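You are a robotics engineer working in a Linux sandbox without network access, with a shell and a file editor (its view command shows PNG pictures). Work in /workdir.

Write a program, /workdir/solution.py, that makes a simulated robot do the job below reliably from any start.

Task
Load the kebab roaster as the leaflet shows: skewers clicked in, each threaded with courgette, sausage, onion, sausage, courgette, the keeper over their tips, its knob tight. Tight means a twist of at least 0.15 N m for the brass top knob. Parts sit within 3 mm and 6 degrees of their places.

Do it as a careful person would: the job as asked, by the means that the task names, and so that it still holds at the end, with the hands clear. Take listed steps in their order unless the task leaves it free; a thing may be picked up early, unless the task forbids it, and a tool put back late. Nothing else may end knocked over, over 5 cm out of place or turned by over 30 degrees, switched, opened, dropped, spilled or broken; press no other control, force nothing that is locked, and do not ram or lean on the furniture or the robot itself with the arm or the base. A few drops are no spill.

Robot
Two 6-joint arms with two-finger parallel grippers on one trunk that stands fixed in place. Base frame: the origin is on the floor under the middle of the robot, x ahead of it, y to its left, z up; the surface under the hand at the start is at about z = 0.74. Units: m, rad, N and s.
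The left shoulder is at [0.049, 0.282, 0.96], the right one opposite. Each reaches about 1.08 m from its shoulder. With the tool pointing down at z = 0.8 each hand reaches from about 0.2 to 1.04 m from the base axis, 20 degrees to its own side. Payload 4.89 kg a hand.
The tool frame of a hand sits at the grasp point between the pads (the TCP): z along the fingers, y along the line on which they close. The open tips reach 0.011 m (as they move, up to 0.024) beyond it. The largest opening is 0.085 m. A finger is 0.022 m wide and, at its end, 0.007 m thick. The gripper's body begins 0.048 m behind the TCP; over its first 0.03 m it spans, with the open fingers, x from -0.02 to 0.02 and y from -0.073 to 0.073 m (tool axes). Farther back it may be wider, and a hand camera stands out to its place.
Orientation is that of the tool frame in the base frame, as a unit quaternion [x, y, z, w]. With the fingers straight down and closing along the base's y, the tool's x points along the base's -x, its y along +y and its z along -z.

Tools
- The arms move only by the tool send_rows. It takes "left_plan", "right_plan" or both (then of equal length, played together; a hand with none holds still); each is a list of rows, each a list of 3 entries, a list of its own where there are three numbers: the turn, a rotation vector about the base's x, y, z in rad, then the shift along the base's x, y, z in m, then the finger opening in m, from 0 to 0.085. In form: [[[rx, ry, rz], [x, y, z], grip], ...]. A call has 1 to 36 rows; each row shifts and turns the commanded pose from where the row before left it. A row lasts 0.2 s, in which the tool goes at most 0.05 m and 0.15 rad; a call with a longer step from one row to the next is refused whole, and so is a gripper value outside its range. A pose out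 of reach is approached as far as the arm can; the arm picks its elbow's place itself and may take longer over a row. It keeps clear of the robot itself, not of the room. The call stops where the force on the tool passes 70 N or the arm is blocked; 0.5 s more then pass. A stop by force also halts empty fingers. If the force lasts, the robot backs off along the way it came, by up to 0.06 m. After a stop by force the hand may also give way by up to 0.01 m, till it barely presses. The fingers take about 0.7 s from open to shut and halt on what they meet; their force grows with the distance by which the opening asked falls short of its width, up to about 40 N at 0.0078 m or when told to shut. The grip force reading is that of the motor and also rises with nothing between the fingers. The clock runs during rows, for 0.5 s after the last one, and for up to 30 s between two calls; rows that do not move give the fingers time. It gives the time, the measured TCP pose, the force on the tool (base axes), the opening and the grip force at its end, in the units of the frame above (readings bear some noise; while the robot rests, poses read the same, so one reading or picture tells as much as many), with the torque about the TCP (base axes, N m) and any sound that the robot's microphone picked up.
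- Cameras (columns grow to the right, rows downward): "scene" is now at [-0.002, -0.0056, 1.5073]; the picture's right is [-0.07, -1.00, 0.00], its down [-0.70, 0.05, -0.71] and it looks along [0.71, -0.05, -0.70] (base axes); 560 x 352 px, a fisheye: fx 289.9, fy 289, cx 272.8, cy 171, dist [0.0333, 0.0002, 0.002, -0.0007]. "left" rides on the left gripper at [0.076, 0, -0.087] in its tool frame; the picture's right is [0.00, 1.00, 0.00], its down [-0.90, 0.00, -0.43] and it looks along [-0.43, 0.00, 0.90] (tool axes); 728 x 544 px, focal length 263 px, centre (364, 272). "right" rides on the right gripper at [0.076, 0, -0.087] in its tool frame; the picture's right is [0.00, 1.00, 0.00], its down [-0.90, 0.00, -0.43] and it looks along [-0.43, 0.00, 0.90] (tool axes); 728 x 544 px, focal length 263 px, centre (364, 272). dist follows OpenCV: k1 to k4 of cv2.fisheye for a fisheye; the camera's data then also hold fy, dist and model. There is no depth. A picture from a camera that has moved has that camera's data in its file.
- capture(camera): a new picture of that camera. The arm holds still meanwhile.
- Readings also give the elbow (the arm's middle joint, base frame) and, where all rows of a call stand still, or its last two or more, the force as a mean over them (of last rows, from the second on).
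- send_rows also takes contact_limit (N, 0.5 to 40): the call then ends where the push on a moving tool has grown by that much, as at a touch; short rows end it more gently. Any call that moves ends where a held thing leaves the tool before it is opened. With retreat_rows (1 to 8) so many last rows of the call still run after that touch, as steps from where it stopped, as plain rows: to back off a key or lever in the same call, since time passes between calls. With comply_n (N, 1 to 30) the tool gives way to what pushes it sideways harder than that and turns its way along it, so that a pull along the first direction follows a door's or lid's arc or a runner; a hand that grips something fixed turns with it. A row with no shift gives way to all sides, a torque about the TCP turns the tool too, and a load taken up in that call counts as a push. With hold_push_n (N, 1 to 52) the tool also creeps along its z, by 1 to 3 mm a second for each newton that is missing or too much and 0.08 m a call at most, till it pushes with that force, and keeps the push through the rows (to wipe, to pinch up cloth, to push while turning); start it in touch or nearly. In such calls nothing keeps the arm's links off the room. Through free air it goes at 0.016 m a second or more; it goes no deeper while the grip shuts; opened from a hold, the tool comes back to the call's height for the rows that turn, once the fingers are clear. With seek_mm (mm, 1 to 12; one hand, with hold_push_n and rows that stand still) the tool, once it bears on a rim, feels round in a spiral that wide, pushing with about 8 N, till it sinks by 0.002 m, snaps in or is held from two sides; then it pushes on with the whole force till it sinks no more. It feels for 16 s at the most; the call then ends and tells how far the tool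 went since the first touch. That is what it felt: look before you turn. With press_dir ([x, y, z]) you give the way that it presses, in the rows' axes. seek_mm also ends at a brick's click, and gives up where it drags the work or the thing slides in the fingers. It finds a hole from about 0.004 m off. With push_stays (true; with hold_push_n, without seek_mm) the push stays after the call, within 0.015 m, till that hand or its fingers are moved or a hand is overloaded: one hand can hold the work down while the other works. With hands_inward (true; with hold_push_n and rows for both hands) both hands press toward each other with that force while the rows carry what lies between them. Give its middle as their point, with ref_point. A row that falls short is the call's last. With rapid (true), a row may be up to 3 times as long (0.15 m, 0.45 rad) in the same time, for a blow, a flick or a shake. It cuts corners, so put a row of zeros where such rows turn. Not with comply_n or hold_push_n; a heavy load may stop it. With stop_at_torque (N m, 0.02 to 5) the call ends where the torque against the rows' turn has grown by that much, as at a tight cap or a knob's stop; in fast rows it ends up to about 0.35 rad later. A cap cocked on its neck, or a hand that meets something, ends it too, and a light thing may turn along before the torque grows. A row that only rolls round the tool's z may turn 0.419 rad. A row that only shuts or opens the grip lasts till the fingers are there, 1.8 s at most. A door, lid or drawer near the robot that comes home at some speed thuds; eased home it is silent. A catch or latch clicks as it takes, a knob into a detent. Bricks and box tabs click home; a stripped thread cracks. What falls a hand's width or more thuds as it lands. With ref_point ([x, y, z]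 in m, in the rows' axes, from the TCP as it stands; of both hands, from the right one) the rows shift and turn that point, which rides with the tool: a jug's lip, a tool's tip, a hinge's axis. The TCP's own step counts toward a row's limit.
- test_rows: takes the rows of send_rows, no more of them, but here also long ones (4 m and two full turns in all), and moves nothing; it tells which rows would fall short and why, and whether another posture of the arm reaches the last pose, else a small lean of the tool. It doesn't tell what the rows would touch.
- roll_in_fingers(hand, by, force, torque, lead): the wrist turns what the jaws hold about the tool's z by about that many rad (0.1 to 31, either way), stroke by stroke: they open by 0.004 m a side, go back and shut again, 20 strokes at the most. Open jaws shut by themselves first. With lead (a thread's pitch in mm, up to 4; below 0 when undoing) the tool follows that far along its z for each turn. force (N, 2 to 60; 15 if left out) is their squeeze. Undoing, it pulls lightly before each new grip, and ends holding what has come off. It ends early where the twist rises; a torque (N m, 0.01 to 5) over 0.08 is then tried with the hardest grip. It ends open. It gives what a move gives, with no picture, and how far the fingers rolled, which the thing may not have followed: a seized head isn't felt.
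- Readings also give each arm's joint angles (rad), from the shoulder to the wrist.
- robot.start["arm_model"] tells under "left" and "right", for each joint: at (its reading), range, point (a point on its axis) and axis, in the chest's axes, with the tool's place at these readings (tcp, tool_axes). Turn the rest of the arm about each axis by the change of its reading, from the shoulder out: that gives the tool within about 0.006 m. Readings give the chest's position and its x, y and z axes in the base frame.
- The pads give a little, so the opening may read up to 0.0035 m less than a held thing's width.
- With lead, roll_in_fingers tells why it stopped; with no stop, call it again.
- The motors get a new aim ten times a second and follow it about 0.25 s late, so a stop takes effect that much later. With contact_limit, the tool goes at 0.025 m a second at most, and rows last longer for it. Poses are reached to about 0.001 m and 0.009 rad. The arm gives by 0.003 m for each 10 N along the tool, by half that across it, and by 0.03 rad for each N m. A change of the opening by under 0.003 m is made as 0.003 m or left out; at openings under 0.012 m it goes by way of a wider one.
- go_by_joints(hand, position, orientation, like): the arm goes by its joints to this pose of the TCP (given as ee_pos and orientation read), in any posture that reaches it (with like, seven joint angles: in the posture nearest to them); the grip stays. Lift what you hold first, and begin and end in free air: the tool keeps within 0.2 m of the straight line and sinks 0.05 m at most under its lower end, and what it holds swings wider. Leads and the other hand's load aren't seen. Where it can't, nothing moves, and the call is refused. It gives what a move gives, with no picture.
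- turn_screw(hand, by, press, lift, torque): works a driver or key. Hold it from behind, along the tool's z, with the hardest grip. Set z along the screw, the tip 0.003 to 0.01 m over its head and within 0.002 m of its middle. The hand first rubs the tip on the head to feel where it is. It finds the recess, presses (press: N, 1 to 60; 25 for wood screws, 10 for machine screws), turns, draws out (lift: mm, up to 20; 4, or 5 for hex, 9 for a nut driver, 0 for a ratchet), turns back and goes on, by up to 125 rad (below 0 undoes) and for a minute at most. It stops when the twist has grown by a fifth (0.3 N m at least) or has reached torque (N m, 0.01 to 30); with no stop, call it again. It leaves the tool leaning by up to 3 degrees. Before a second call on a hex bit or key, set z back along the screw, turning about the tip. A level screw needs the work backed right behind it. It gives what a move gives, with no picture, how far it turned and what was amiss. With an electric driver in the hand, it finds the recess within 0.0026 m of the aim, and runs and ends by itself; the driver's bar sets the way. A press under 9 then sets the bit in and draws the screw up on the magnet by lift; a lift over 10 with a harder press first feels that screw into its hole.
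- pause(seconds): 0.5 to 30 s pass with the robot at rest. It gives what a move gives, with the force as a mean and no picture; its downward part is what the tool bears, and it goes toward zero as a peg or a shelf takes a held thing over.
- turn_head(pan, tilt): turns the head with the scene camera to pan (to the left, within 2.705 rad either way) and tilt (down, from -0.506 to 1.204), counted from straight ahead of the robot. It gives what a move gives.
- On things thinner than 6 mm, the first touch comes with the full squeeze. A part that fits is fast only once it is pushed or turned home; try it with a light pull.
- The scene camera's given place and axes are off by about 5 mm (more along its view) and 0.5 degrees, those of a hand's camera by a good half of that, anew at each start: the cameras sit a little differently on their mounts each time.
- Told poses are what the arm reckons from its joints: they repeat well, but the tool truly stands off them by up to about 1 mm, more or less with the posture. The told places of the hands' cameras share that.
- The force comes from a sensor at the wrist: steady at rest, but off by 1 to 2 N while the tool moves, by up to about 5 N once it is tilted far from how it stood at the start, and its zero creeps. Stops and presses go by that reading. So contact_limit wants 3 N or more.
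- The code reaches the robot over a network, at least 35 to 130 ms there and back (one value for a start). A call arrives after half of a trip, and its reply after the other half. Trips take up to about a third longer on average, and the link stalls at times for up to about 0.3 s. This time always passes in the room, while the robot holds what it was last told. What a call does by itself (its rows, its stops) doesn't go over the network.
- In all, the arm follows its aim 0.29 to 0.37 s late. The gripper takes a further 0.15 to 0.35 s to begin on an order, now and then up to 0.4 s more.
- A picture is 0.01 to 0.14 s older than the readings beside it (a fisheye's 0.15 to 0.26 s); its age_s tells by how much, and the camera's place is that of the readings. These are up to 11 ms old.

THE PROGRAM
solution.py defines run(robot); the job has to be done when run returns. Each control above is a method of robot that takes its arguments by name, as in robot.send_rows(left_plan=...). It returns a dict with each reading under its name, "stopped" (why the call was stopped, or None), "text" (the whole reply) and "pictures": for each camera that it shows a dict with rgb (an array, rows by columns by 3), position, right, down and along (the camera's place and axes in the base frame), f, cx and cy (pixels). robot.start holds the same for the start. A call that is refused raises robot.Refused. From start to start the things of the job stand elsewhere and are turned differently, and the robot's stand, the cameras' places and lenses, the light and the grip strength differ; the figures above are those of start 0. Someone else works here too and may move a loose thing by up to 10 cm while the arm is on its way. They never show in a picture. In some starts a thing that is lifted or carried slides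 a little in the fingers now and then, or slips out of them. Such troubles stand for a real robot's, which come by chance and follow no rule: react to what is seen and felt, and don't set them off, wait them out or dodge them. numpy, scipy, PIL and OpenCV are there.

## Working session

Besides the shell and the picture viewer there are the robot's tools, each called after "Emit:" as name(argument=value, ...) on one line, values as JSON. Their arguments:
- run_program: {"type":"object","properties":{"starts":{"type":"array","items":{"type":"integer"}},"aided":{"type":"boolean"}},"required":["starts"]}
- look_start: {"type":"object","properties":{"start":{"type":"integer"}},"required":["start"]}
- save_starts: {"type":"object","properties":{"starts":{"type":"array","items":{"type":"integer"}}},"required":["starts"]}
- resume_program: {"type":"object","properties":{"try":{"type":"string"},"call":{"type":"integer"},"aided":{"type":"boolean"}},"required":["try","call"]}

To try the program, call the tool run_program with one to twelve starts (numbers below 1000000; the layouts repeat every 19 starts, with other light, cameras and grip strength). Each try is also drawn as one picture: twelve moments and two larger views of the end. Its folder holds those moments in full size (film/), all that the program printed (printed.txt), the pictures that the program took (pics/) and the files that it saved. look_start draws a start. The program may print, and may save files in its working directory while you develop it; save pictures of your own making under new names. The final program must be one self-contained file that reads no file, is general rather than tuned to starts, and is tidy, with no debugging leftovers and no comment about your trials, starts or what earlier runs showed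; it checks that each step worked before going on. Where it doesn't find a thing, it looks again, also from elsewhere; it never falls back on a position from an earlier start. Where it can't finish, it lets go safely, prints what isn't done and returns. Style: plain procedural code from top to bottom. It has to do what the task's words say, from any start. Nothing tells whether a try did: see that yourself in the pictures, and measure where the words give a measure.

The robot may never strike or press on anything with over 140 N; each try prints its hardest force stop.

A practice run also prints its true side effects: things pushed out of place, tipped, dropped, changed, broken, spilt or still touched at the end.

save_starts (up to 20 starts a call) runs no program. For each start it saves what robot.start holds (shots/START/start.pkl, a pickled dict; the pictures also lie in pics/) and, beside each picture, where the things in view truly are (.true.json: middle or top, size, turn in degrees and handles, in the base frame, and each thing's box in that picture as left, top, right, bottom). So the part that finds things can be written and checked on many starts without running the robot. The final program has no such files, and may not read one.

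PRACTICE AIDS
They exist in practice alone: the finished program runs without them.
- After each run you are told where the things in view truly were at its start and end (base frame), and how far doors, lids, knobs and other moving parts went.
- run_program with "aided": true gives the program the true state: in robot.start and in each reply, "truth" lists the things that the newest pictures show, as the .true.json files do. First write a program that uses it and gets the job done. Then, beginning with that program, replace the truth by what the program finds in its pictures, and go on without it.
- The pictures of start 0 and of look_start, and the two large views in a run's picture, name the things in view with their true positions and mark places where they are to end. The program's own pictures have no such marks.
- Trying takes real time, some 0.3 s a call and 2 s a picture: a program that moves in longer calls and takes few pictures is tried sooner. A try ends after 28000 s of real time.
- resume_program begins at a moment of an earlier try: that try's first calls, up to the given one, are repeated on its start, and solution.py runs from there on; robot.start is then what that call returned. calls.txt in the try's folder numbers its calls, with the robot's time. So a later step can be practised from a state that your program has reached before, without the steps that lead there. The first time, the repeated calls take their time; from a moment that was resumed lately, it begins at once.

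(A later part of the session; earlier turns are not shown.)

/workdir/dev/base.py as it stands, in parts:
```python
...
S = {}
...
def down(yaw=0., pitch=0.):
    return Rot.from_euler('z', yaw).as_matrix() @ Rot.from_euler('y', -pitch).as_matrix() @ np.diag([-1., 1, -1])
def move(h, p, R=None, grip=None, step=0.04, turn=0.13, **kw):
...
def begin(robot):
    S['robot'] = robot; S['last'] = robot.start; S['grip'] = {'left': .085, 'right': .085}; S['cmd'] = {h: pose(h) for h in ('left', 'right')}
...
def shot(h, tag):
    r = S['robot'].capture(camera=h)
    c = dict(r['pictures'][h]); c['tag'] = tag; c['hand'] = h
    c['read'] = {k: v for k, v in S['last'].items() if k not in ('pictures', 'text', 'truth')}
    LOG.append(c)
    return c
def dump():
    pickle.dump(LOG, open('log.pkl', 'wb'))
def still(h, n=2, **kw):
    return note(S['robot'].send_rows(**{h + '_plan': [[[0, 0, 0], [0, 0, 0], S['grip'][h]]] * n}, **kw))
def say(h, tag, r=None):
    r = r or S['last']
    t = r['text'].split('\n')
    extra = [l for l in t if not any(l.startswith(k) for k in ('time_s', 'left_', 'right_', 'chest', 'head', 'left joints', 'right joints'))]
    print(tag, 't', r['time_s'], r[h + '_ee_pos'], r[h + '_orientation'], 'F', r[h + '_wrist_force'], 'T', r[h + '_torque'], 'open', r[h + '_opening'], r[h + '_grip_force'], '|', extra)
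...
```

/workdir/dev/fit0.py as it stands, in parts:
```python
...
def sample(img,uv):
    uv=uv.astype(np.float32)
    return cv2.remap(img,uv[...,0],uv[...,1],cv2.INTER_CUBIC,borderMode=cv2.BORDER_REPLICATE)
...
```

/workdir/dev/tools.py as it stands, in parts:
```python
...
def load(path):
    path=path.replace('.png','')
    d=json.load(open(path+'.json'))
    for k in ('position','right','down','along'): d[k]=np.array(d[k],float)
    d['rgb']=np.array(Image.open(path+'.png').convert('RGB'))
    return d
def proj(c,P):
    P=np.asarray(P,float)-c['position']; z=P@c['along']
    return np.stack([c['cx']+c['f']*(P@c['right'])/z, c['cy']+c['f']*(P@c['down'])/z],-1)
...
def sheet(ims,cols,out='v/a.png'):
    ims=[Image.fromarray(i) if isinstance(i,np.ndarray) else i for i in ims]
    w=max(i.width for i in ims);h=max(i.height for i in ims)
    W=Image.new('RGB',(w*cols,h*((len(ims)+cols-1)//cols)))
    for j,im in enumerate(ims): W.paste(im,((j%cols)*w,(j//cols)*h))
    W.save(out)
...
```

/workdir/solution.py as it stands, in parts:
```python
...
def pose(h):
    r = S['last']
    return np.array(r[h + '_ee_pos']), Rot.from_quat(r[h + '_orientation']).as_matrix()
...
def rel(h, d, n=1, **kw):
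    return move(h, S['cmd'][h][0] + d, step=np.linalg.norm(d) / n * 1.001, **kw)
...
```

```bash
cd /workdir; cat runs/005_start0/printed.txt | cut -c1-260 | head -32
```

```text
down t 10.5 [0.8349, -0.2206, 0.8519] [0.865, -0.502, 0.0, 0.001] F [-0.1, -0.2, -0.2] T [0.03, 0.0, 0.0] open 0.0297 0.1 | []
shut t 12.0 [0.8348, -0.2206, 0.8517] [0.865, -0.502, 0.0, 0.001] F [-0.1, -0.3, -0.2] T [0.06, -0.01, 0.0] open 0.0048 37.2 | []
over t 15.9 [0.8043, -0.1122, 0.8719] [0.865, -0.502, 0.0, -0.002] F [-0.4, -0.2, 0.1] T [-0.01, 0.03, 0.01] open 0.0048 36.7 | []
touch t 18.0 [0.804, -0.1119, 0.861] [0.865, -0.502, 0.0, -0.002] F [0.3, -0.2, 0.4] T [0.03, -0.01, 0.02] open 0.0048 37.1 | ["stopped in row 7 (right hand): the force on the tool changed by as much as was asked; the commanded pose now lies on the row's line,
push t 19.1 [0.8041, -0.1118, 0.861] [0.865, -0.502, 0.0, -0.001] F [-0.6, -0.1, 3.7] T [-0.03, 0.04, 0.01] open 0.0048 36.3 | []
push t 20.0 [0.8043, -0.1118, 0.8609] [0.865, -0.502, 0.0, -0.001] F [-1.0, -1.0, 7.4] T [0.04, 0.07, 0.02] open 0.0048 37.4 | []
push t 21.1 [0.8045, -0.1118, 0.8609] [0.865, -0.502, 0.0, -0.001] F [-2.2, -0.8, 11.3] T [-0.06, 0.11, 0.02] open 0.0048 37.0 | []
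push t 22.0 [0.8046, -0.1119, 0.861] [0.865, -0.502, 0.0, -0.001] F [-2.7, -1.2, 15.0] T [-0.03, 0.23, 0.02] open 0.0048 36.8 | []
push t 22.9 [0.8048, -0.1119, 0.8608] [0.865, -0.502, 0.0, -0.001] F [-3.4, -1.5, 18.5] T [-0.1, 0.23, 0.02] open 0.0048 36.6 | []
push t 23.8 [0.8047, -0.1118, 0.8588] [0.865, -0.502, 0.0, -0.001] F [-2.3, -1.2, 18.0] T [-0.12, 0.25, 0.01] open 0.0048 36.7 | []
push t 24.7 [0.8045, -0.1121, 0.8572] [0.865, -0.502, 0.002, -0.002] F [-1.8, -1.2, 18.8] T [-0.12, 0.17, 0.01] open 0.0048 37.2 | []
push t 25.6 [0.8045, -0.1118, 0.856] [0.865, -0.502, 0.002, -0.001] F [-5.2, -1.3, 20.8] T [-0.24, 0.19, 0.0] open 0.0048 37.0 | ['heard: snap']
push t 26.5 [0.8045, -0.1118, 0.8559] [0.865, -0.502, 0.002, -0.001] F [-5.6, -1.4, 24.4] T [-0.24, 0.28, 0.01] open 0.0048 37.1 | []
push t 27.4 [0.8046, -0.1118, 0.8559] [0.865, -0.502, 0.002, -0.001] F [-6.9, -1.9, 28.1] T [-0.21, 0.26, 0.0] open 0.0048 37.5 | []
push t 28.3 [0.8046, -0.1118, 0.8558] [0.865, -0.502, 0.002, -0.001] F [-7.3, -2.0, 31.8] T [-0.25, 0.37, 0.0] open 0.0048 37.3 | []
push t 29.3 [0.8047, -0.1117, 0.8557] [0.865, -0.502, 0.002, -0.001] F [-8.4, -2.3, 35.6] T [-0.26, 0.36, 0.01] open 0.0048 37.1 | []
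push t 30.2 [0.8047, -0.1117, 0.8557] [0.865, -0.502, 0.002, -0.001] F [-9.4, -2.2, 39.4] T [-0.32, 0.39, 0.0] open 0.0048 36.5 | []
push t 31.1 [0.8048, -0.1117, 0.8556] [0.865, -0.502, 0.002, -0.001] F [-10.2, -2.9, 42.9] T [-0.29, 0.44, 0.01] open 0.0048 37.1 | []
push t 32.0 [0.8048, -0.1117, 0.8555] [0.865, -0.502, 0.002, -0.001] F [-7.4, -2.8, 46.4] T [-0.29, 0.56, 0.01] open 0.0048 37.7 | []
push t 32.9 [0.8049, -0.1117, 0.8555] [0.865, -0.502, 0.002, -0.001] F [-8.1, -3.1, 48.0] T [-0.28, 0.54, 0.01] open 0.0048 37.3 | []
push t 33.9 [0.8049, -0.1116, 0.8555] [0.865, -0.502, 0.002, -0.001] F [-8.7, -3.4, 51.6] T [-0.28, 0.61, 0.03] open 0.0048 37.1 | []
ease t 35.0 [0.8049, -0.1117, 0.8555] [0.865, -0.502, 0.003, -0.001] F [-3.8, -1.6, 27.8] T [-0.22, 0.29, 0.01] open 0.0048 37.2 | []
pull t 36.1 [0.8049, -0.1117, 0.8555] [0.865, -0.502, 0.003, -0.001] F [-2.8, -1.0, 24.1] T [-0.26, 0.24, 0.01] open 0.0048 36.9 | []
open t 38.5 [0.8049, -0.1117, 0.8561] [0.865, -0.502, 0.002, -0.001] F [-0.1, 0.6, 0.8] T [-0.08, 0.01, -0.01] open 0.03 0.0 | []
up t 40.0 [0.8041, -0.1117, 0.9428] [0.865, -0.502, 0.0, 0.0] F [0.0, 0.2, -1.0] T [-0.04, 0.0, -0.03] open 0.03 0.1 | []
down t 49.0 [0.8272, 0.0344, 0.8477] [0.718, 0.696, -0.001, 0.002] F [-0.2, 0.0, 0.1] T [0.01, -0.01, 0.0] open 0.03 0.1 | []
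shut t 50.5 [0.8272, 0.0344, 0.8475] [0.718, 0.696, 0.0, 0.002] F [-0.2, 0.0, -0.1] T [0.01, -0.02, 0.0] open 0.0 31.8 | []
over t 54.2 [0.7951, -0.0741, 0.8984] [0.719, 0.695, -0.006, 0.003] F [-11.1, -3.0, 55.8] T [-0.55, 1.1, -0.07] open 0.0 32.3 | []
touch t 55.7 [0.7964, -0.0741, 0.8983] [0.719, 0.695, -0.014, 0.001] F [-1.2, 3.1, 4.8] T [-0.18, 0.09, -0.07] open 0.0 32.0 | ["stopped in row 3 (right hand): the force on the tool changed by as much as was asked; the commanded pose now lies on the row's line
hold t 58.0 [0.7963, -0.0743, 0.8981] [0.719, 0.695, -0.017, 0.002] F [-3.3, 1.1, 50.6] T [-0.52, 1.2, -0.06] open 0.0 32.7 | []
rest t 59.1 [0.7963, -0.0743, 0.8981] [0.719, 0.695, -0.017, 0.002] F [-3.4, 1.2, 51.2] T [-0.55, 1.16, -0.07] open 0.0 32.1 | []
pull t 60.3 [0.7968, -0.0744, 0.898] [0.719, 0.694, -0.018, 0.002] F [-0.2, 1.7, 45.2] T [-0.46, 1.1, -0.06] open 0.0 32.5 | []
```

```bash
cd /workdir; sed -n 33,42p runs/005_start0/calls.txt; ls runs/005_start0/film; python3 -c "
from PIL import Image
im=Image.open('runs/005_start0/film.png'); print(im.size); im.resize((1400,int(1400*im.height/im.width))).save('v/a.png')"
```

```text
33 43.5 s send_rows
34 47.7 s send_rows
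35 49.0 s send_rows
36 50.5 s send_rows
37 52.0 s send_rows
38 53.3 s send_rows
39 54.2 s send_rows
40 54.5 s capture
41 55.7 s send_rows
42 58.0 s send_rows
00_0s.png
01_10s.png
02_21s.png
03_27s.png
04_38s.png
05_49s.png
06_60s.png
07_73s.png
08_85s.png
09_92s.png
10_104s.png
11_115s.png
(1280, 1000)
```

View /workdir/v/a.png

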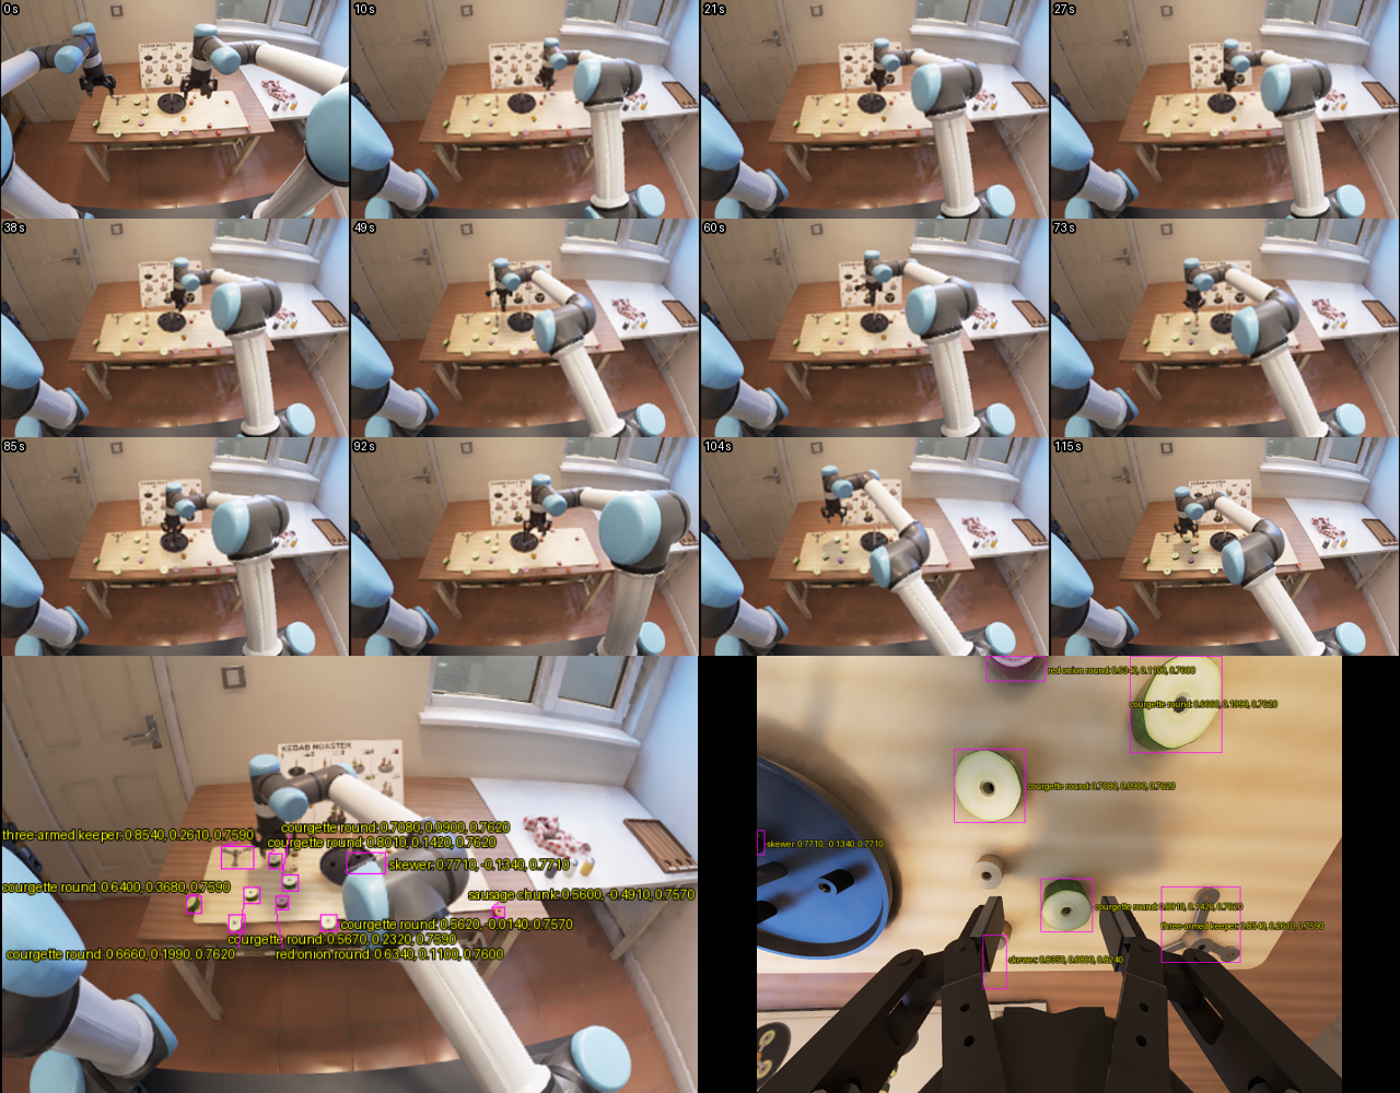

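```bash
cd /workdir; cat > dev/e5.py <<'EOF'
def run(robot):
    begin(robot); h='right'; S['grip'][h]=0.03
    say(h,'start')
    r=move(h, [0.8355, 0.0797, 0.96], down(0), grip=0.03); say(h,'a'); print(r['stopped'], r['right_joint angles'], list(r.keys()))
    r=move(h, [0.8355, 0.0797, 0.96], down(-2.09)); say(h,'b'); print(r['stopped'], r['right_joint angles'])
    print(robot.test_rows(right_plan=[[[0,0,0],[0.5,0,0],0.03]]))
    print(robot.test_rows(right_plan=[[[0,0,0],[-0.1,0,0],0.03]]))
EOF
cat dev/base.py dev/e5.py > solution.py
```

```text
(no output)
```

Emit:
resume_program(try="005_start0", call=32)

```text
start 0: the program ran to its end; ended at 48 s after 4 calls; force stops 0; side effects: none; picture: runs/006_start0/film.png
truly, at the start (base frame, m): courgette round middle [0.567, 0.232, 0.759], turned -58.0 degrees; courgette round middle [0.64, 0.368, 0.759], turned 99.0 degrees; courgette round middle [0.563, -0.014, 0.757], turned 167.0 degrees; sausage chunk middle [0.78, -0.421, 0.764], turned 170.0 degrees; sausage chunk middle [0.78, -0.19, 0.764], turned 25.0 degrees; sausage chunk middle [0.56, -0.177, 0.757], turned 179.0 degrees; red onion round middle [0.867, -0.278, 0.76], turned -85.0 degrees; red onion round middle [0.565, -0.076, 0.756], turned 161.0 degrees; red onion round middle [0.634, 0.11, 0.76], turned 172.0 degrees; sausage chunk middle [0.592, -0.263, 0.764], turned -119.0 degrees; sausage chunk middle [0.544, -0.304, 0.753], turned 82.0 degrees; sausage chunk middle [0.56, -0.491, 0.757], turned -168.0 degrees; courgette round middle [0.801, 0.142, 0.762], turned 9.0 degrees; courgette round middle [0.666, 0.199, 0.762], turned 88.0 degrees; courgette round middle [0.713, 0.091, 0.762], turned 128.0 degrees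; three-armed keeper middle [0.854, 0.261, 0.759], turned 33.0 degrees
truly, at the end (base frame, m): courgette round middle [0.567, 0.232, 0.759], turned -58.0 degrees; courgette round middle [0.64, 0.368, 0.759], turned 99.0 degrees; courgette round middle [0.563, -0.014, 0.757], turned 167.0 degrees; sausage chunk middle [0.78, -0.19, 0.764], turned 25.0 degrees; sausage chunk middle [0.56, -0.177, 0.757], turned 179.0 degrees; red onion round middle [0.867, -0.278, 0.76], turned -85.0 degrees; red onion round middle [0.565, -0.076, 0.756], turned 162.0 degrees; red onion round middle [0.634, 0.11, 0.76], turned 172.0 degrees; sausage chunk middle [0.592, -0.263, 0.764], turned -119.0 degrees; sausage chunk middle [0.56, -0.491, 0.757], turned -168.0 degrees; courgette round middle [0.801, 0.142, 0.762], turned 9.0 degrees; courgette round middle [0.666, 0.199, 0.762], turned 88.0 degrees; courgette round middle [0.713, 0.091, 0.762], turned 128.0 degrees; three-armed keeper middle [0.854, 0.261, 0.759], turned 33.0 degrees; skewer middle [0.835, 0.08, 0.824], turned -90.0 degrees; skewer middle [0.77, 0.08, 0.824], turned -90.0 degrees
start t 40.0 [0.8042, -0.1118, 0.9428] [0.865, -0.502, 0.0, 0.0] F [0.0, 0.2, -1.0] T [-0.04, 0.0, -0.03] open 0.03 0.0 | []
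a t 43.5 [0.8258, 0.0394, 0.9559] [-0.213, 0.977, 0.0, 0.003] F [-0.1, -0.3, -0.6] T [0.04, -0.02, -0.01] open 0.03 0.2 | ['right hand out of reach, approached as far as the arm can: row 14 (row 14: joint 3 at its end (1 is at the shoulder); short by 0.008 m and 0.07 rad)']
None [0.391, 1.267, 0.0, 0.019, 1.292, 1.573, -0.038] ['stopped', 'text', 'time_s', 'left_ee_pos', 'left_orientation', 'left_wrist_force', 'left_torque', 'left_opening', 'left_grip_force', 'left_joint angles', 'left_elbow', 'right_ee_pos', 'right_orientation', 'right_wrist_force', 'right_torque', 'right_opening', 'right_grip_force', 'right_joint angles', 'right_elbow', 'right hand out of reach, approached as far as the arm can', "right joints allow a turn about the tool's z of", 'chest position', 'chest axes', 'head pan, tilt', 'pictures']
b t 47.8 [0.8251, 0.0384, 0.9556] [0.737, 0.676, 0.0, 0.003] F [-0.1, 0.2, -0.6] T [-0.03, -0.01, -0.01] open 0.03 0.2 | []
None [0.391, 1.255, 0.0, 0.044, 1.3, 1.576, 2.047]
{'stopped': None, 'text': 'right hand would fall short: row 1 (row 1: joint 3 at its end (1 is at the shoulder); short by 0.501 m and 0.0 rad; no clear posture reaches the last pose from here)', 'right hand would fall short': 'row 1 (row 1: joint 3 at its end (1 is at the shoulder); short by 0.501 m and 0.0 rad; no clear posture reaches the last pose from here)', 'pictures': {}}
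{'stopped': None, 'text': 'every row is in reach', 'every row is in reach': '', 'pictures': {}}
```

```bash
cd /workdir; cat > dev/reach0.py <<'EOF'
import sys; sys.path.insert(0,'dev')
from fit0 import *
def projf(c,P):
    P=np.asarray(P,float)-c['position']; x,y,z=P@c['right'],P@c['down'],P@c['along']
    r=np.hypot(x,y); t=np.arctan2(r,z); k=c['dist']; td=t*(1+k[0]*t**2+k[1]*t**4+k[2]*t**6+k[3]*t**8)
    return np.stack([c['cx']+c['f']*td*x/r,c['cy']+c['fy']*td*y/r],-1)
for i in range(19):
    d=pickle.load(open(f'shots/{i}/start.pkl','rb')); c=d['pictures']['scene']
    X,Y=np.meshgrid(np.arange(0.3,1.2,0.004),np.arange(-0.6,0.6,0.004),indexing='ij')
    g=sample(c['rgb'].astype(np.float32),projf(c,np.stack([X,Y,0*X+0.765],-1))).mean(2)
    yy,xx=np.mgrid[-30:31,-30:31]; r=np.hypot(xx,yy)*0.004
    k=((r>0.092)&(r<0.105))/((r>0.092)&(r<0.105)).sum()-((r<0.083)&(r>0.05))/((r<0.083)&(r>0.05)).sum()
    s=cv2.filter2D(np.log(g.clip(0)+30),-1,k); a,b=np.unravel_index(s.argmax(),s.shape)
    C=np.array([X[a,b],Y[a,b]])
    socks=[C+0.048*np.array([np.cos(t),np.sin(t)]) for t in (np.pi,np.pi/3,-np.pi/3)]
    print(i,C,round(s.max(),2),'L',np.round([np.linalg.norm(p-[.06,.42]) for p in [C]+socks+[C+[.055,.15]]],3),'R',np.round([np.linalg.norm(p-[.06,-.42]) for p in [C]+socks+[C+[.055,-.15]]],3))
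m=d['arm_model']
for h in m:
    p=np.array(m[h]['point']);a=np.array(m[h]['axis']);t=np.array(m[h]['tcp']);z=np.array(m[h]['tool_axes'])[:,2]; n=a[1]
    f=lambda v:np.linalg.norm(v-n*(v@n))
    print(h,f(p[3]-p[1]),f(p[4]-p[3]),(p[6]-p[0])@n,(p[6]-p[5])@a[5],(t-p[5])@z,(p[1]-p[0])@n,(p[3]-p[0])@n,(p[4]-p[0])@n)
EOF
python3 dev/reach0.py
```

```text
0 [ 0.78  -0.064] 0.81 L [0.868 0.828 0.866 0.911 0.844] R [0.803 0.76  0.844 0.808 0.802]
1 [ 0.696 -0.02 ] 0.86 L [0.773 0.734 0.771 0.817 0.749] R [0.751 0.711 0.794 0.751 0.735]
2 [0.736 0.084] 0.92 L [0.755 0.712 0.759 0.795 0.754] R [0.843 0.805 0.887 0.839 0.812]
3 [ 0.688 -0.112] 0.9 L [0.823 0.787 0.816 0.868 0.783] R [0.699 0.657 0.74  0.704 0.701]
4 [ 0.828 -0.056] 0.92 L [0.904 0.863 0.903 0.946 0.885] R [0.85  0.807 0.89  0.855 0.85 ]
5 [0.744 0.032] 0.96 L [0.786 0.745 0.788 0.828 0.776] R [0.82  0.78  0.863 0.818 0.798]
6 [ 0.692 -0.008] 0.92 L [0.763 0.724 0.761 0.807 0.741] R [0.754 0.715 0.798 0.753 0.735]
7 [0.784 0.036] 0.96 L [0.82  0.777 0.823 0.861 0.813] R [0.856 0.815 0.898 0.855 0.837]
8 [0.744 0.072] 0.92 L [0.767 0.725 0.771 0.808 0.765] R [0.843 0.804 0.887 0.839 0.814]
9 [ 0.76 -0.06] 0.86 L [0.849 0.81  0.846 0.892 0.824] R [0.787 0.745 0.828 0.791 0.784]
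10 [ 0.732 -0.008] 0.92 L [0.797 0.757 0.796 0.84  0.778] R [0.788 0.748 0.831 0.788 0.773]
11 [ 0.632 -0.072] 0.94 L [0.754 0.719 0.747 0.8   0.714] R [0.67  0.629 0.712 0.67  0.658]
12 [0.728 0.076] 0.9 L [0.751 0.709 0.755 0.792 0.749] R [0.832 0.794 0.876 0.828 0.802]
13 [ 0.792 -0.108] 0.89 L [0.903 0.864 0.899 0.947 0.873] R [0.796 0.752 0.835 0.803 0.804]
14 [0.788 0.072] 0.9 L [0.807 0.764 0.812 0.847 0.808] R [0.879 0.839 0.922 0.877 0.854]
15 [ 0.68  -0.064] 0.96 L [0.787 0.749 0.781 0.831 0.753] R [0.715 0.674 0.757 0.717 0.706]
16 [0.644 0.04 ] 0.94 L [0.697 0.657 0.696 0.74  0.679] R [0.743 0.706 0.788 0.738 0.71 ]
17 [0.732 0.092] 0.92 L [0.748 0.705 0.753 0.788 0.748] R [0.845 0.807 0.889 0.84  0.812]
18 [ 0.688 -0.064] 0.97 L [0.793 0.755 0.788 0.837 0.76 ] R [0.722 0.681 0.764 0.724 0.713]
left 0.42498070942925037 0.3919372834131955 -0.1340959 0.09999154000000003 0.24196145 -0.13795442999999996 -0.007036129999999973 -0.006959509999999972
right 0.4250030302080691 0.3920482354146298 0.13395190999999998 -0.09999937000000002 0.24211475999999998 0.13799686 0.006996379999999991 0.006963089999999962
```

```bash
cd /workdir; cat > dev/e6.py <<'EOF'
def run(robot):
    begin(robot)
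    move('right', [0.55, -0.12, 1.05], down(0))
    move('left', [0.55, 0.25, 1.10], down(-1.57))
    move('left', [0.55, 0.07, 1.12], down(-1.57, 1.15)); say('left','l')
    for yaw, w in ((0, .085), (0, 0.026), (1.57, 0.026), (1.57, 0.055), (1.57, 0.085), (-1.57, 0.0)):
        move('right', [0.55, -0.12, 1.05], down(yaw), grip=w); still('right', 3); shot('left', 'hand')
    dump()
EOF
cat dev/base.py dev/e6.py > solution.py
```

```text
(no output)
```

Emit:
run_program(starts=[0])

```text
start 0: the program ran to its end; ended at 30 s after 21 calls; force stops 0; side effects: none; picture: runs/007_start0/film.png
truly, at the start (base frame, m): courgette round middle [0.567, 0.232, 0.759], turned -58.0 degrees; courgette round middle [0.64, 0.368, 0.759], turned 99.0 degrees; courgette round middle [0.563, -0.014, 0.757], turned 167.0 degrees; sausage chunk middle [0.78, -0.421, 0.764], turned 170.0 degrees; sausage chunk middle [0.78, -0.19, 0.764], turned 25.0 degrees; sausage chunk middle [0.56, -0.177, 0.757], turned 179.0 degrees; red onion round middle [0.867, -0.278, 0.76], turned -85.0 degrees; red onion round middle [0.565, -0.076, 0.756], turned 161.0 degrees; red onion round middle [0.634, 0.11, 0.76], turned 172.0 degrees; sausage chunk middle [0.592, -0.263, 0.764], turned -119.0 degrees; sausage chunk middle [0.544, -0.304, 0.753], turned 82.0 degrees; sausage chunk middle [0.56, -0.491, 0.757], turned -168.0 degrees; courgette round middle [0.801, 0.142, 0.762], turned 9.0 degrees; courgette round middle [0.666, 0.199, 0.762], turned 88.0 degrees; courgette round middle [0.713, 0.091, 0.762], turned 128.0 degrees; three-armed keeper middle [0.854, 0.261, 0.759], turned 33.0 degrees
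truly, at the end (base frame, m): courgette round middle [0.567, 0.232, 0.759], turned -58.0 degrees; courgette round middle [0.64, 0.368, 0.759], turned 99.0 degrees; courgette round middle [0.563, -0.014, 0.757], turned 167.0 degrees; sausage chunk middle [0.78, -0.421, 0.764], turned 170.0 degrees; sausage chunk middle [0.78, -0.19, 0.764], turned 25.0 degrees; sausage chunk middle [0.56, -0.177, 0.757], turned 179.0 degrees; red onion round middle [0.867, -0.278, 0.76], turned -85.0 degrees; red onion round middle [0.565, -0.076, 0.756], turned 161.0 degrees; red onion round middle [0.634, 0.11, 0.76], turned 172.0 degrees; sausage chunk middle [0.592, -0.263, 0.764], turned -119.0 degrees; sausage chunk middle [0.544, -0.304, 0.753], turned 82.0 degrees; sausage chunk middle [0.56, -0.491, 0.757], turned -168.0 degrees; courgette round middle [0.801, 0.142, 0.762], turned 9.0 degrees; courgette round middle [0.666, 0.199, 0.762], turned 88.0 degrees; courgette round middle [0.713, 0.091, 0.762], turned 128.0 degrees; three-armed keeper middle [0.854, 0.261, 0.759], turned 33.0 degrees
l t 6.9 [0.5498, 0.0706, 1.1197] [0.596, 0.594, -0.381, 0.383] F [0.1, 1.2, 0.0] T [0.02, 0.1, 0.05] open 0.0852 0.1 | []
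```

```bash
cd /workdir; R=$(ls -d runs/*_start0 | tail -1); python3 -c "
import pickle, numpy as np,sys
sys.path.insert(0,'dev')
from tools import *
from scipy.spatial.transform import Rotation as Rot
L=pickle.load(open('$R/log.pkl','rb'))
ims=[]
for i,c in enumerate(L):
    d=c['read'];p=np.array(d['right_ee_pos']);R=Rot.from_quat(d['right_orientation']).as_matrix()
    ax=0 if i<2 else 1
    a,b=np.meshgrid(np.arange(-0.11,0.11,0.0004),np.arange(-0.17,0.04,0.0004))
    P=p+a[...,None]*R[:,ax]+b[...,None]*R[:,2]
    uv=proj(c,P).astype(np.float32)
    im=cv2.remap(c['rgb'],uv[...,0],uv[...,1],cv2.INTER_CUBIC); im=(255*(im/255.)**0.6).astype(np.uint8)
    for k in range(-10,11,2):
        x=int((k/100+0.11)/0.0004); im[::4,x]=(255,0,0); cv2.putText(im,str(k),(x,12),0,0.4,(255,255,0))
    for k in range(-16,4,2):
        y=int((k/100+0.17)/0.0004); im[y,::4]=(255,0,0); cv2.putText(im,str(k),(0,y),0,0.4,(255,255,0))
    ims.append(im)
sheet(ims,3)
"
```

```text
(no output)
```

View /workdir/v/a.png

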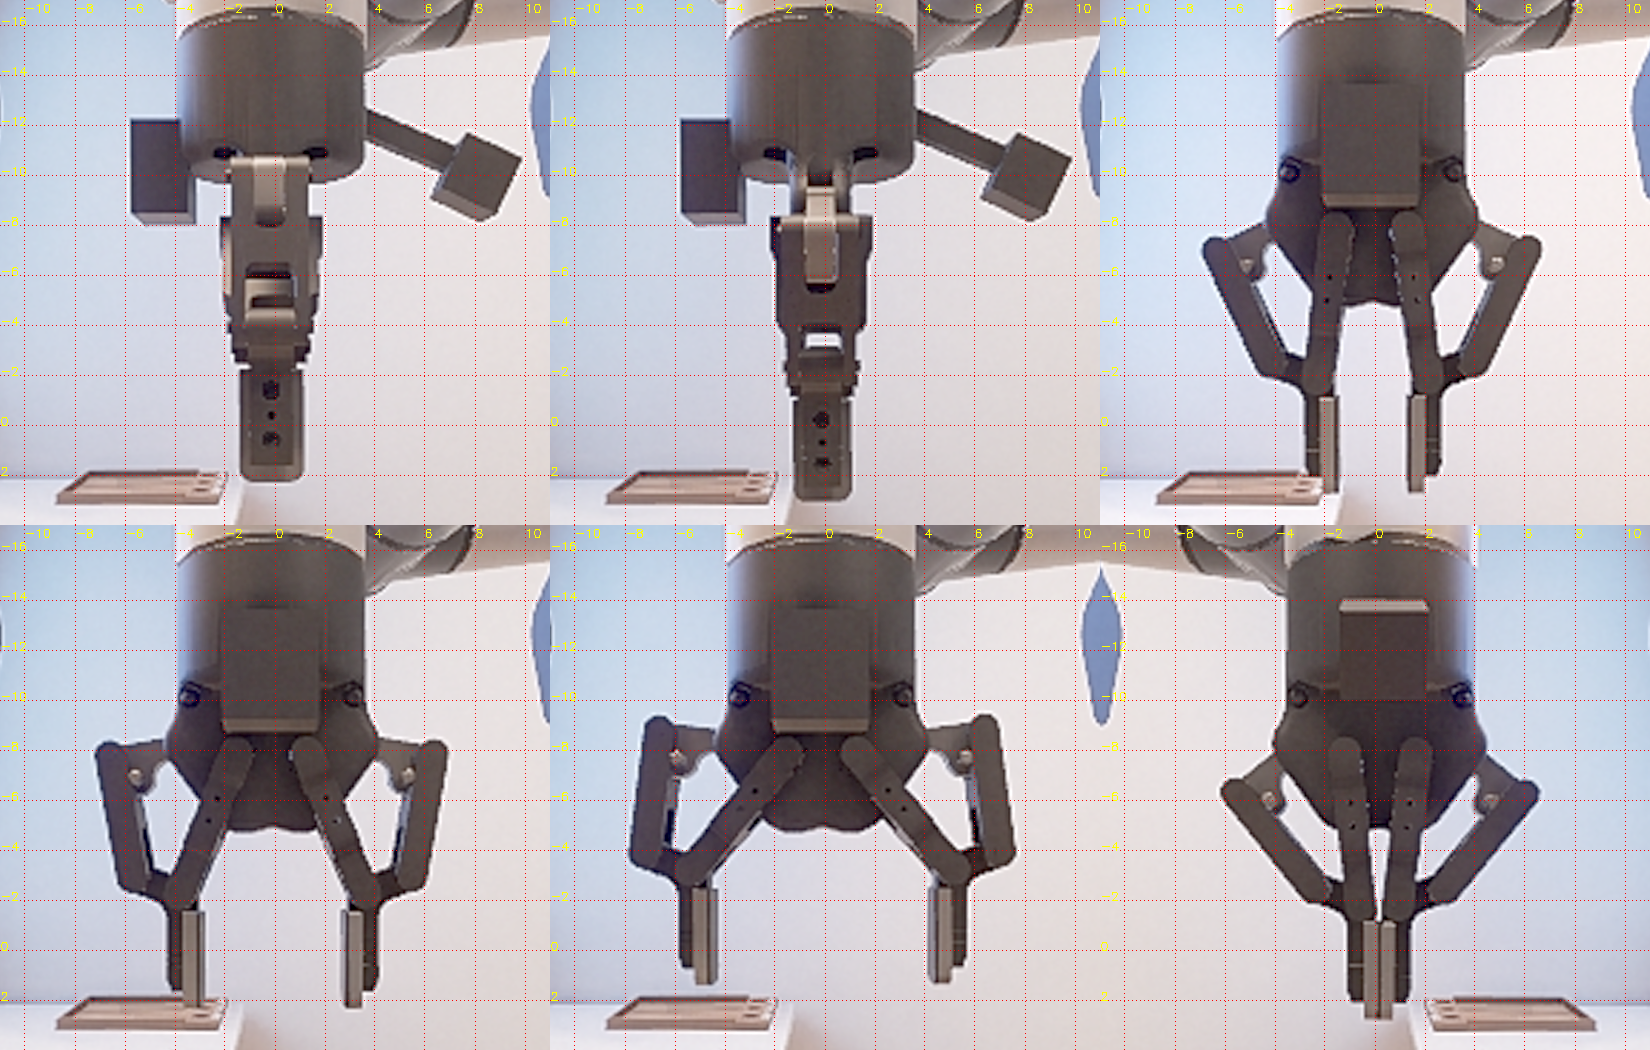

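```bash
cd /workdir; mkdir -p src; cat > src/p1_core.py <<'EOF'
"""Load the kebab roaster: skewers, five layers of food, keeper, knob.

The hand cameras are calibrated on the roaster and the fingers. Each part is found by fitting its
outline to the edges in the pictures, looked at again in the hand, and set in place under a force guard.
"""
import cv2
import numpy as np
from scipy.spatial.transform import Rotation

UP = np.array([0.0, 0.0, 1.0])
SIDE = {"left": 1, "right": -1}
OTHER = {"left": "right", "right": "left"}

# The arms and hands (m).
SHOULDER = {hand: np.array([0.06, 0.42 * side, 0.96]) for hand, side in SIDE.items()}
UPPER_ARM, FOREARM, ARM_OFFSET, WRIST_LINK, TOOL_LENGTH = 0.425, 0.392, 0.134, 0.1, 0.242
WIDE = 0.085
PALM = 0.045
CAMERA_PLACE = np.array([0.076, 0.0, -0.087])
CAMERA_AXES = np.array([[0, -0.90286, -0.42993], [1, 0, 0], [0, -0.42993, 0.90286]])

# What is known of the robot and the room; filled in as the job goes on.
state = {}


class Failed(Exception):
    """A step did not work."""


# ---------------------------------------------------------------- geometry

def unit(v):
    v = np.asarray(v, float)
    return v / np.maximum(np.linalg.norm(v, axis=-1, keepdims=True), 1e-12)


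def turn(vector):
    return Rotation.from_rotvec(vector).as_matrix()


def heading(angle):
    return np.array([np.cos(angle), np.sin(angle), 0.0])


def bearing(v):
    return np.arctan2(v[1], v[0])


def wrap(angle, period=2 * np.pi):
    return (angle + period / 2) % period - period / 2


def at_height(p, z):
    return np.array([p[0], p[1], z])


def gap(p, q):
    """Distance in plan."""
    return np.hypot(p[0] - q[0], p[1] - q[1])


def lean_of(axis):
    """The rotation vector that tips the vertical onto the axis."""
    return unit(np.cross(UP, axis)) * np.arccos(np.clip(axis[2], -1, 1))


def tool_axes(yaw=0.0, lean=(0, 0, 0)):
    """Fingers down, turned by yaw (the camera looks that way), then tipped by lean."""
    return turn(lean) @ turn(yaw * UP) @ np.diag([-1.0, 1.0, -1.0])


def pitched(yaw, pitch):
    """Fingers tipped by pitch toward the way that the camera looks."""
    return tool_axes(yaw, -pitch * heading(yaw + np.pi / 2))


def yaw_and_lean(R):
    lean = lean_of(-R[:, 2])
    return bearing(-turn(-lean) @ R[:, 0]), lean


def compose(a, b):
    """Poses are pairs of a place and a rotation matrix."""
    return a[0] + a[1] @ b[0], a[1] @ b[1]


def invert(a):
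    return -a[1].T @ a[0], a[1].T


def shifted(pose, by):
    return pose[0] + by, pose[1]


# ---------------------------------------------------------------- the arm's shape and reach

def finger_reach(opening):
    """How far the fingertips stand beyond the TCP; they swing on parallel links."""
    return 0.024 - 0.057 + np.sqrt(0.057 ** 2 - (opening / 2 - 0.006) ** 2)


def hand_boxes(opening, closed=None):
    """The hand as boxes (low and high corners, tool axes), swept from one opening to the other."""
    closed = opening if closed is None else closed
    a, b, tip = closed / 2, opening / 2, finger_reach(closed)
    knuckle = tip - 0.038
    boxes = [[-0.02, -0.043, -0.1, 0.02, 0.043, -PALM], [-0.04, -0.04, -0.2, 0.04, 0.04, -0.095],
             [-0.058, -0.02, -0.127, -0.03, 0.02, -0.08], [0.062, -0.018, -0.12, 0.101, 0.018, -0.08],
             [0.03, -0.018, -0.127, 0.07, 0.018, -0.1]]
    for box in ([-0.011, a, knuckle, 0.011, b + 0.0075, tip],
                [-0.011, a, knuckle, 0.011, b + 0.014, tip - 0.005],
                [-0.017, a, knuckle - 0.016, 0.017, b + 0.034, knuckle],
                [-0.02, min(a, 0.016), -0.095, 0.02, 0.077, knuckle - 0.014]):
        boxes += [box, [box[0], -box[4], box[2], box[3], -box[1], box[5]]]
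    return np.reshape(boxes, (-1, 2, 3))


def box_corners(boxes):
    picks = np.array([[i, j, k] for i in (0, 1) for j in (0, 1) for k in (0, 1)])
    return boxes[:, picks, [0, 1, 2]]


def arm_points(hand, pose):
    """Points along the forearm and wrist, or None where the arm can't take the pose."""
    p, R = pose
    wrist = p - TOOL_LENGTH * R[:, 2]
    out = wrist - SHOULDER[hand]
    if gap(wrist, SHOULDER[hand]) < 0.25:
        return None
    plane = bearing(out) + SIDE[hand] * np.arcsin(ARM_OFFSET / np.hypot(out[0], out[1]))
    ahead, across = heading(plane), heading(plane + np.pi / 2)
    link = np.cross(R[:, 2], across)
    if np.linalg.norm(link) < 0.3:
        return None
    link = unit(link)
    bend = wrist - WRIST_LINK * link
    span = np.array([(bend - SHOULDER[hand]) @ ahead, bend[2] - SHOULDER[hand][2]])
    length = np.linalg.norm(span)
    roll = np.arctan2(R[:, 1] @ link, -R[:, 0] @ link)
    if not 0.2 < length < UPPER_ARM + FOREARM - 0.005 or abs(roll) > 2.9:
        return None
    rise = bearing(span) + np.arccos((length ** 2 + UPPER_ARM ** 2 - FOREARM ** 2) / (2 * length * UPPER_ARM))
    elbow = SHOULDER[hand] + UPPER_ARM * (np.cos(rise) * ahead + np.sin(rise) * UP)
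    end = bend + SIDE[hand] * ARM_OFFSET * across
    return np.vstack([np.linspace(elbow, end, 6), np.linspace(end, bend, 3)[1:], wrist, wrist - 0.03 * R[:, 2]])


def within_reach(hand, pose):
    """The pose, drawn toward the shoulder as far as need be."""
    toward = unit(at_height(SHOULDER[hand] - pose[0], 0))
    for back in np.arange(0, 0.4, 0.01):
        if arm_points(hand, shifted(pose, (back - 0.005) * toward)) is not None:
            return shifted(pose, back * toward)
    return pose


# ---------------------------------------------------------------- moving

def read_pose(hand):
    reply = state["reply"]
    return np.array(reply[hand + "_ee_pos"]), Rotation.from_quat(reply[hand + "_orientation"]).as_matrix()


def tool_pose(hand):
    """The tool's pose, squared with the place of its camera at the last picture."""
    return shifted(read_pose(hand), state["bias"][hand])


def force(hand):
    return np.array(state["reply"][hand + "_wrist_force"])


def opening(hand):
    return state["reply"][hand + "_opening"]


def between(a, b, step=0.04, angle=0.13):
    """Poses from a to b, turning the way round that doesn't pass the wrist's stop."""
    (yaw0, lean0), (yaw1, lean1) = yaw_and_lean(a[1]), yaw_and_lean(b[1])
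    if abs(wrap(yaw1 - yaw0)) < 0.3:
        yaw1 = yaw0 + wrap(yaw1 - yaw0)
    swing = abs(yaw1 - yaw0) + np.linalg.norm(lean1 - lean0)
    count = int(np.ceil(max(np.linalg.norm(b[0] - a[0]) / step, swing / angle, 1) - 1e-6))
    return [(a[0] + t * (b[0] - a[0]), tool_axes(yaw0 + t * (yaw1 - yaw0), lean0 + t * (lean1 - lean0)))
            for t in np.arange(1, count + 1) / count]


def send(hand, poses, **options):
    """Play the poses as rows. Tells whether they were played to the end."""
    for first in range(0, len(poses), 36):
        rows = []
        for p, R in poses[first:first + 36]:
            p0, R0 = state["aim"][hand]
            rows.append([Rotation.from_matrix(R @ R0.T).as_rotvec().tolist(), (p - p0).tolist(), state["grip"][hand]])
            state["aim"][hand] = p, R
        reply = state["reply"] = state["robot"].send_rows(**{hand + "_plan": rows}, **options)
        state["heard"] += [line for line in reply["text"].splitlines() if line.startswith("heard")]
        cut_short = bool(reply["stopped"]) or "out of reach" in reply["text"]
        if cut_short or "hold_push_n" in options:
            state["aim"][hand] = read_pose(hand)
            return not cut_short
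    return True


def move(hand, *stations, step=0.04, angle=0.13, **options):
    """Move through the stations in straight lines. Tells whether the tool got there."""
    poses = [state["aim"][hand]]
    for station in stations:
        poses += between(poses[-1], station, step, angle)
    return send(hand, poses[1:], **options)


def move_by(hand, shift, **options):
    return move(hand, shifted(state["aim"][hand], shift), **options)


def rest(hand, rows=2, **options):
    return send(hand, [state["aim"][hand]] * rows, **options)


def set_grip(hand, width):
    state["grip"][hand] = float(np.clip(width, 0, WIDE))
    rest(hand, 1)


def settle(hand, pose, point=np.zeros(3), tolerance=0.0006):
    """Bring a point that rides with the tool to where it is in the given pose, by the readings."""
    target = pose[0] + pose[1] @ point
    aim = shifted(pose, -state["bias"][hand])
    for attempt in range(4):
        if not move(hand, aim, step=0.015, angle=0.08):
            return False
        p, R = tool_pose(hand)
        error = target - p - R @ point
        if np.linalg.norm(error * [1, 1, 0.5]) < tolerance:
            break
        aim = shifted(aim, (0.8 if attempt == 0 else 0.6) * error)
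    return True


# ---------------------------------------------------------------- cameras

def look(hand):
    """A view from a hand's camera."""
    picture = state["robot"].capture(camera=hand)["pictures"][hand]
    R = np.column_stack([picture["right"], picture["down"], picture["along"]]) @ CAMERA_AXES.T
    tool = picture["position"] - R @ CAMERA_PLACE, R
    state["bias"][hand] = tool[0] - read_pose(hand)[0]
    view = dict(hand=hand, rgb=picture["rgb"], tool=tool, opening=opening(hand), f=picture["f"],
                middle=np.array([picture["cx"], picture["cy"]]) - 0.5)
    return develop(mounted(view, state["mount"][hand]))


def mounted(view, error):
    """The view with its camera's pose, given the shift and turn of the camera on its mount."""
    eye, axes = compose(view["tool"], (CAMERA_PLACE + error[:3], turn(error[3:6]) @ CAMERA_AXES))
    return dict(view, eye=eye, axes=axes)


def develop(view):
    """Add the smoothed picture and the mask of what the hand leaves free."""
    free = np.ones(view["rgb"].shape[:2], np.uint8)
    boxes = hand_boxes(view["opening"])
    p, R = view["tool"]
    for corners in box_corners(boxes[[0, *range(5, len(boxes))]]):
        cv2.fillConvexPoly(free, cv2.convexHull(project(view, p + corners @ R.T).round().astype(np.int32)), 0)
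    free[:3] = free[-3:] = free[:, :3] = free[:, -3:] = 0
    return dict(view, image=cv2.GaussianBlur(view["rgb"].astype(np.float32), (0, 0), 0.7),
                free=cv2.erode(free, np.ones((5, 5), np.uint8)))


def project(view, points):
    local = (points - view["eye"]) @ view["axes"]
    return view["middle"] + view["f"] * local[..., :2] / np.maximum(local[..., 2:], 1e-3)


def on_level(view, pixels, z):
    """Where the rays through the pixels meet the height z."""
    flat = (np.asarray(pixels) - view["middle"]) / view["f"]
    rays = flat @ view["axes"][:, :2].T + view["axes"][:, 2]
    return view["eye"] + rays * (z - view["eye"][2]) / np.minimum(rays[..., 2:], -1e-3)


def sample(image, pixels, how=cv2.INTER_LINEAR):
    """The image's values at the pixels (any array of them); zero outside the image."""
    flat = np.clip(np.reshape(pixels, (-1, 2)), -9, 9999).astype(np.float32)
    padded = np.resize(flat, ((len(flat) + 999) // 1000, 1000, 2))
    values = cv2.remap(image, padded, None, how).reshape(-1, *image.shape[2:])
    return values[:len(flat)].reshape(*np.shape(pixels)[:-1], *image.shape[2:])


def is_free(view, pixels):
    return sample(view["free"], pixels, cv2.INTER_NEAREST) > 0


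def plan_grid(middle, half, cell, z):
    """A level grid of points, rows along x and columns along y."""
    x, y = np.meshgrid(np.arange(-half[0], half[0], cell), np.arange(-half[1], half[1], cell), indexing="ij")
    return np.stack([middle[0] + x, middle[1] + y, np.full_like(x, z)], -1)


def begin(robot):
    state.update(robot=robot, reply=robot.start, heard=[], grip={hand: WIDE for hand in SIDE},
                 bias={hand: np.zeros(3) for hand in SIDE}, mount={hand: np.zeros(6) for hand in SIDE})
    state["aim"] = {hand: read_pose(hand) for hand in SIDE}


def parking(hand):
    return np.array([0.42, 0.47 * SIDE[hand], 1.06]), tool_axes()


def spot_roaster():
    """The roaster's rough place: a dark disc on a light ground, in the scene camera's picture."""
    grid = plan_grid((0.75, 0), (0.4, 0.5), 0.004, 0.765)
    radius = np.linalg.norm(plan_grid((0, 0), (0.108, 0.11), 0.004, 0), axis=2)
    around, inside = (radius > 0.092) & (radius < 0.105), (radius > 0.05) & (radius < 0.083)
    for pan, tilt in ((0, 0.78), (0.3, 0.7), (-0.3, 0.7)):
        state["reply"] = state["robot"].turn_head(pan=pan, tilt=tilt)
        state["robot"].pause(seconds=0.5)
        picture = state["robot"].capture(camera="scene")["pictures"]["scene"]
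        local = (grid - picture["position"]) @ np.column_stack([picture["right"], picture["down"], picture["along"]])
        off_axis = np.arccos(unit(local)[..., 2:])
        bent = off_axis * np.polyval([*picture["dist"][::-1], 1], off_axis ** 2)
        pixels = unit(local[..., :2]) * bent * [picture["f"], picture["fy"]] + [picture["cx"], picture["cy"]]
        light = np.log(sample(picture["rgb"], pixels).mean(2) + 30)
        score = cv2.filter2D(light, -1, around / around.sum() - inside / inside.sum())
        if score.max() > 0.5:
            return grid[np.unravel_index(score.argmax(), score.shape)]
    raise Failed("the roaster was not found")
EOF
cat > dev/hook.py <<'EOF'


# ======== development hooks
import pickle, traceback
np.set_printoptions(precision=4, suppress=True, linewidth=200)
LOG = []
_look = look
def look(hand):
    v = _look(hand)
    import sys
    f = sys._getframe(1); names = []
    while f and len(names) < 4: names.append(f.f_code.co_name); f = f.f_back
    d = {k: v[k] for k in ('hand', 'tool', 'opening', 'f', 'middle', 'eye', 'axes')}
    d['png'] = cv2.imencode('.png', v['rgb'])[1]; d['tag'] = '<'.join(names); d['time'] = state['reply']['time_s']
    d['read'] = read_pose(hand); d['id'] = len(LOG); v['id'] = len(LOG)
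    LOG.append(d)
    return v
_run = run
def run(robot):
    try:
        _run(robot)
    except Exception:
        traceback.print_exc(file=__import__('sys').stdout)
    finally:
        keep = {k: v for k, v in state.items() if k in ('mount', 'roaster', 'board', 'leaflet', 'things')}
        pickle.dump((LOG, keep), open('log.pkl', 'wb'))
EOF
cat > dev/e7.py <<'EOF'
def run(robot):
    begin(robot)
    for hand in SIDE:
        move(hand, parking(hand))
    C = spot_roaster(); print('C', C)
    for hand, s in SIDE.items():
        stations = [(C + [-0.1, 0.33 * s, 0.26], pitched(0, 0.12)), (C + [-0.04, 0.17 * s, 0.25], pitched(0, 0.05))]
        for yaw, pitch, off in ((-0.9 * s, 0.45, 0.1), (-2.3 * s, 0, 0.03), (-0.6 * s, -0.15, 0.02), (1.2 * s, 0, 0.03)):
            stations.append((at_height(C, 0.97) + off * unit(at_height(SHOULDER[hand] - C, 0)), pitched(yaw, pitch)))
        for st in stations:
            st = within_reach(hand, st)
            ok = move(hand, st); rest(hand); look(hand)
            if not ok: print(hand, 'short', state['reply']['text'])
        move(hand, parking(hand))
EOF
cat src/p1_core.py dev/e7.py dev/hook.py > solution.py
```

```text
(no output)
```

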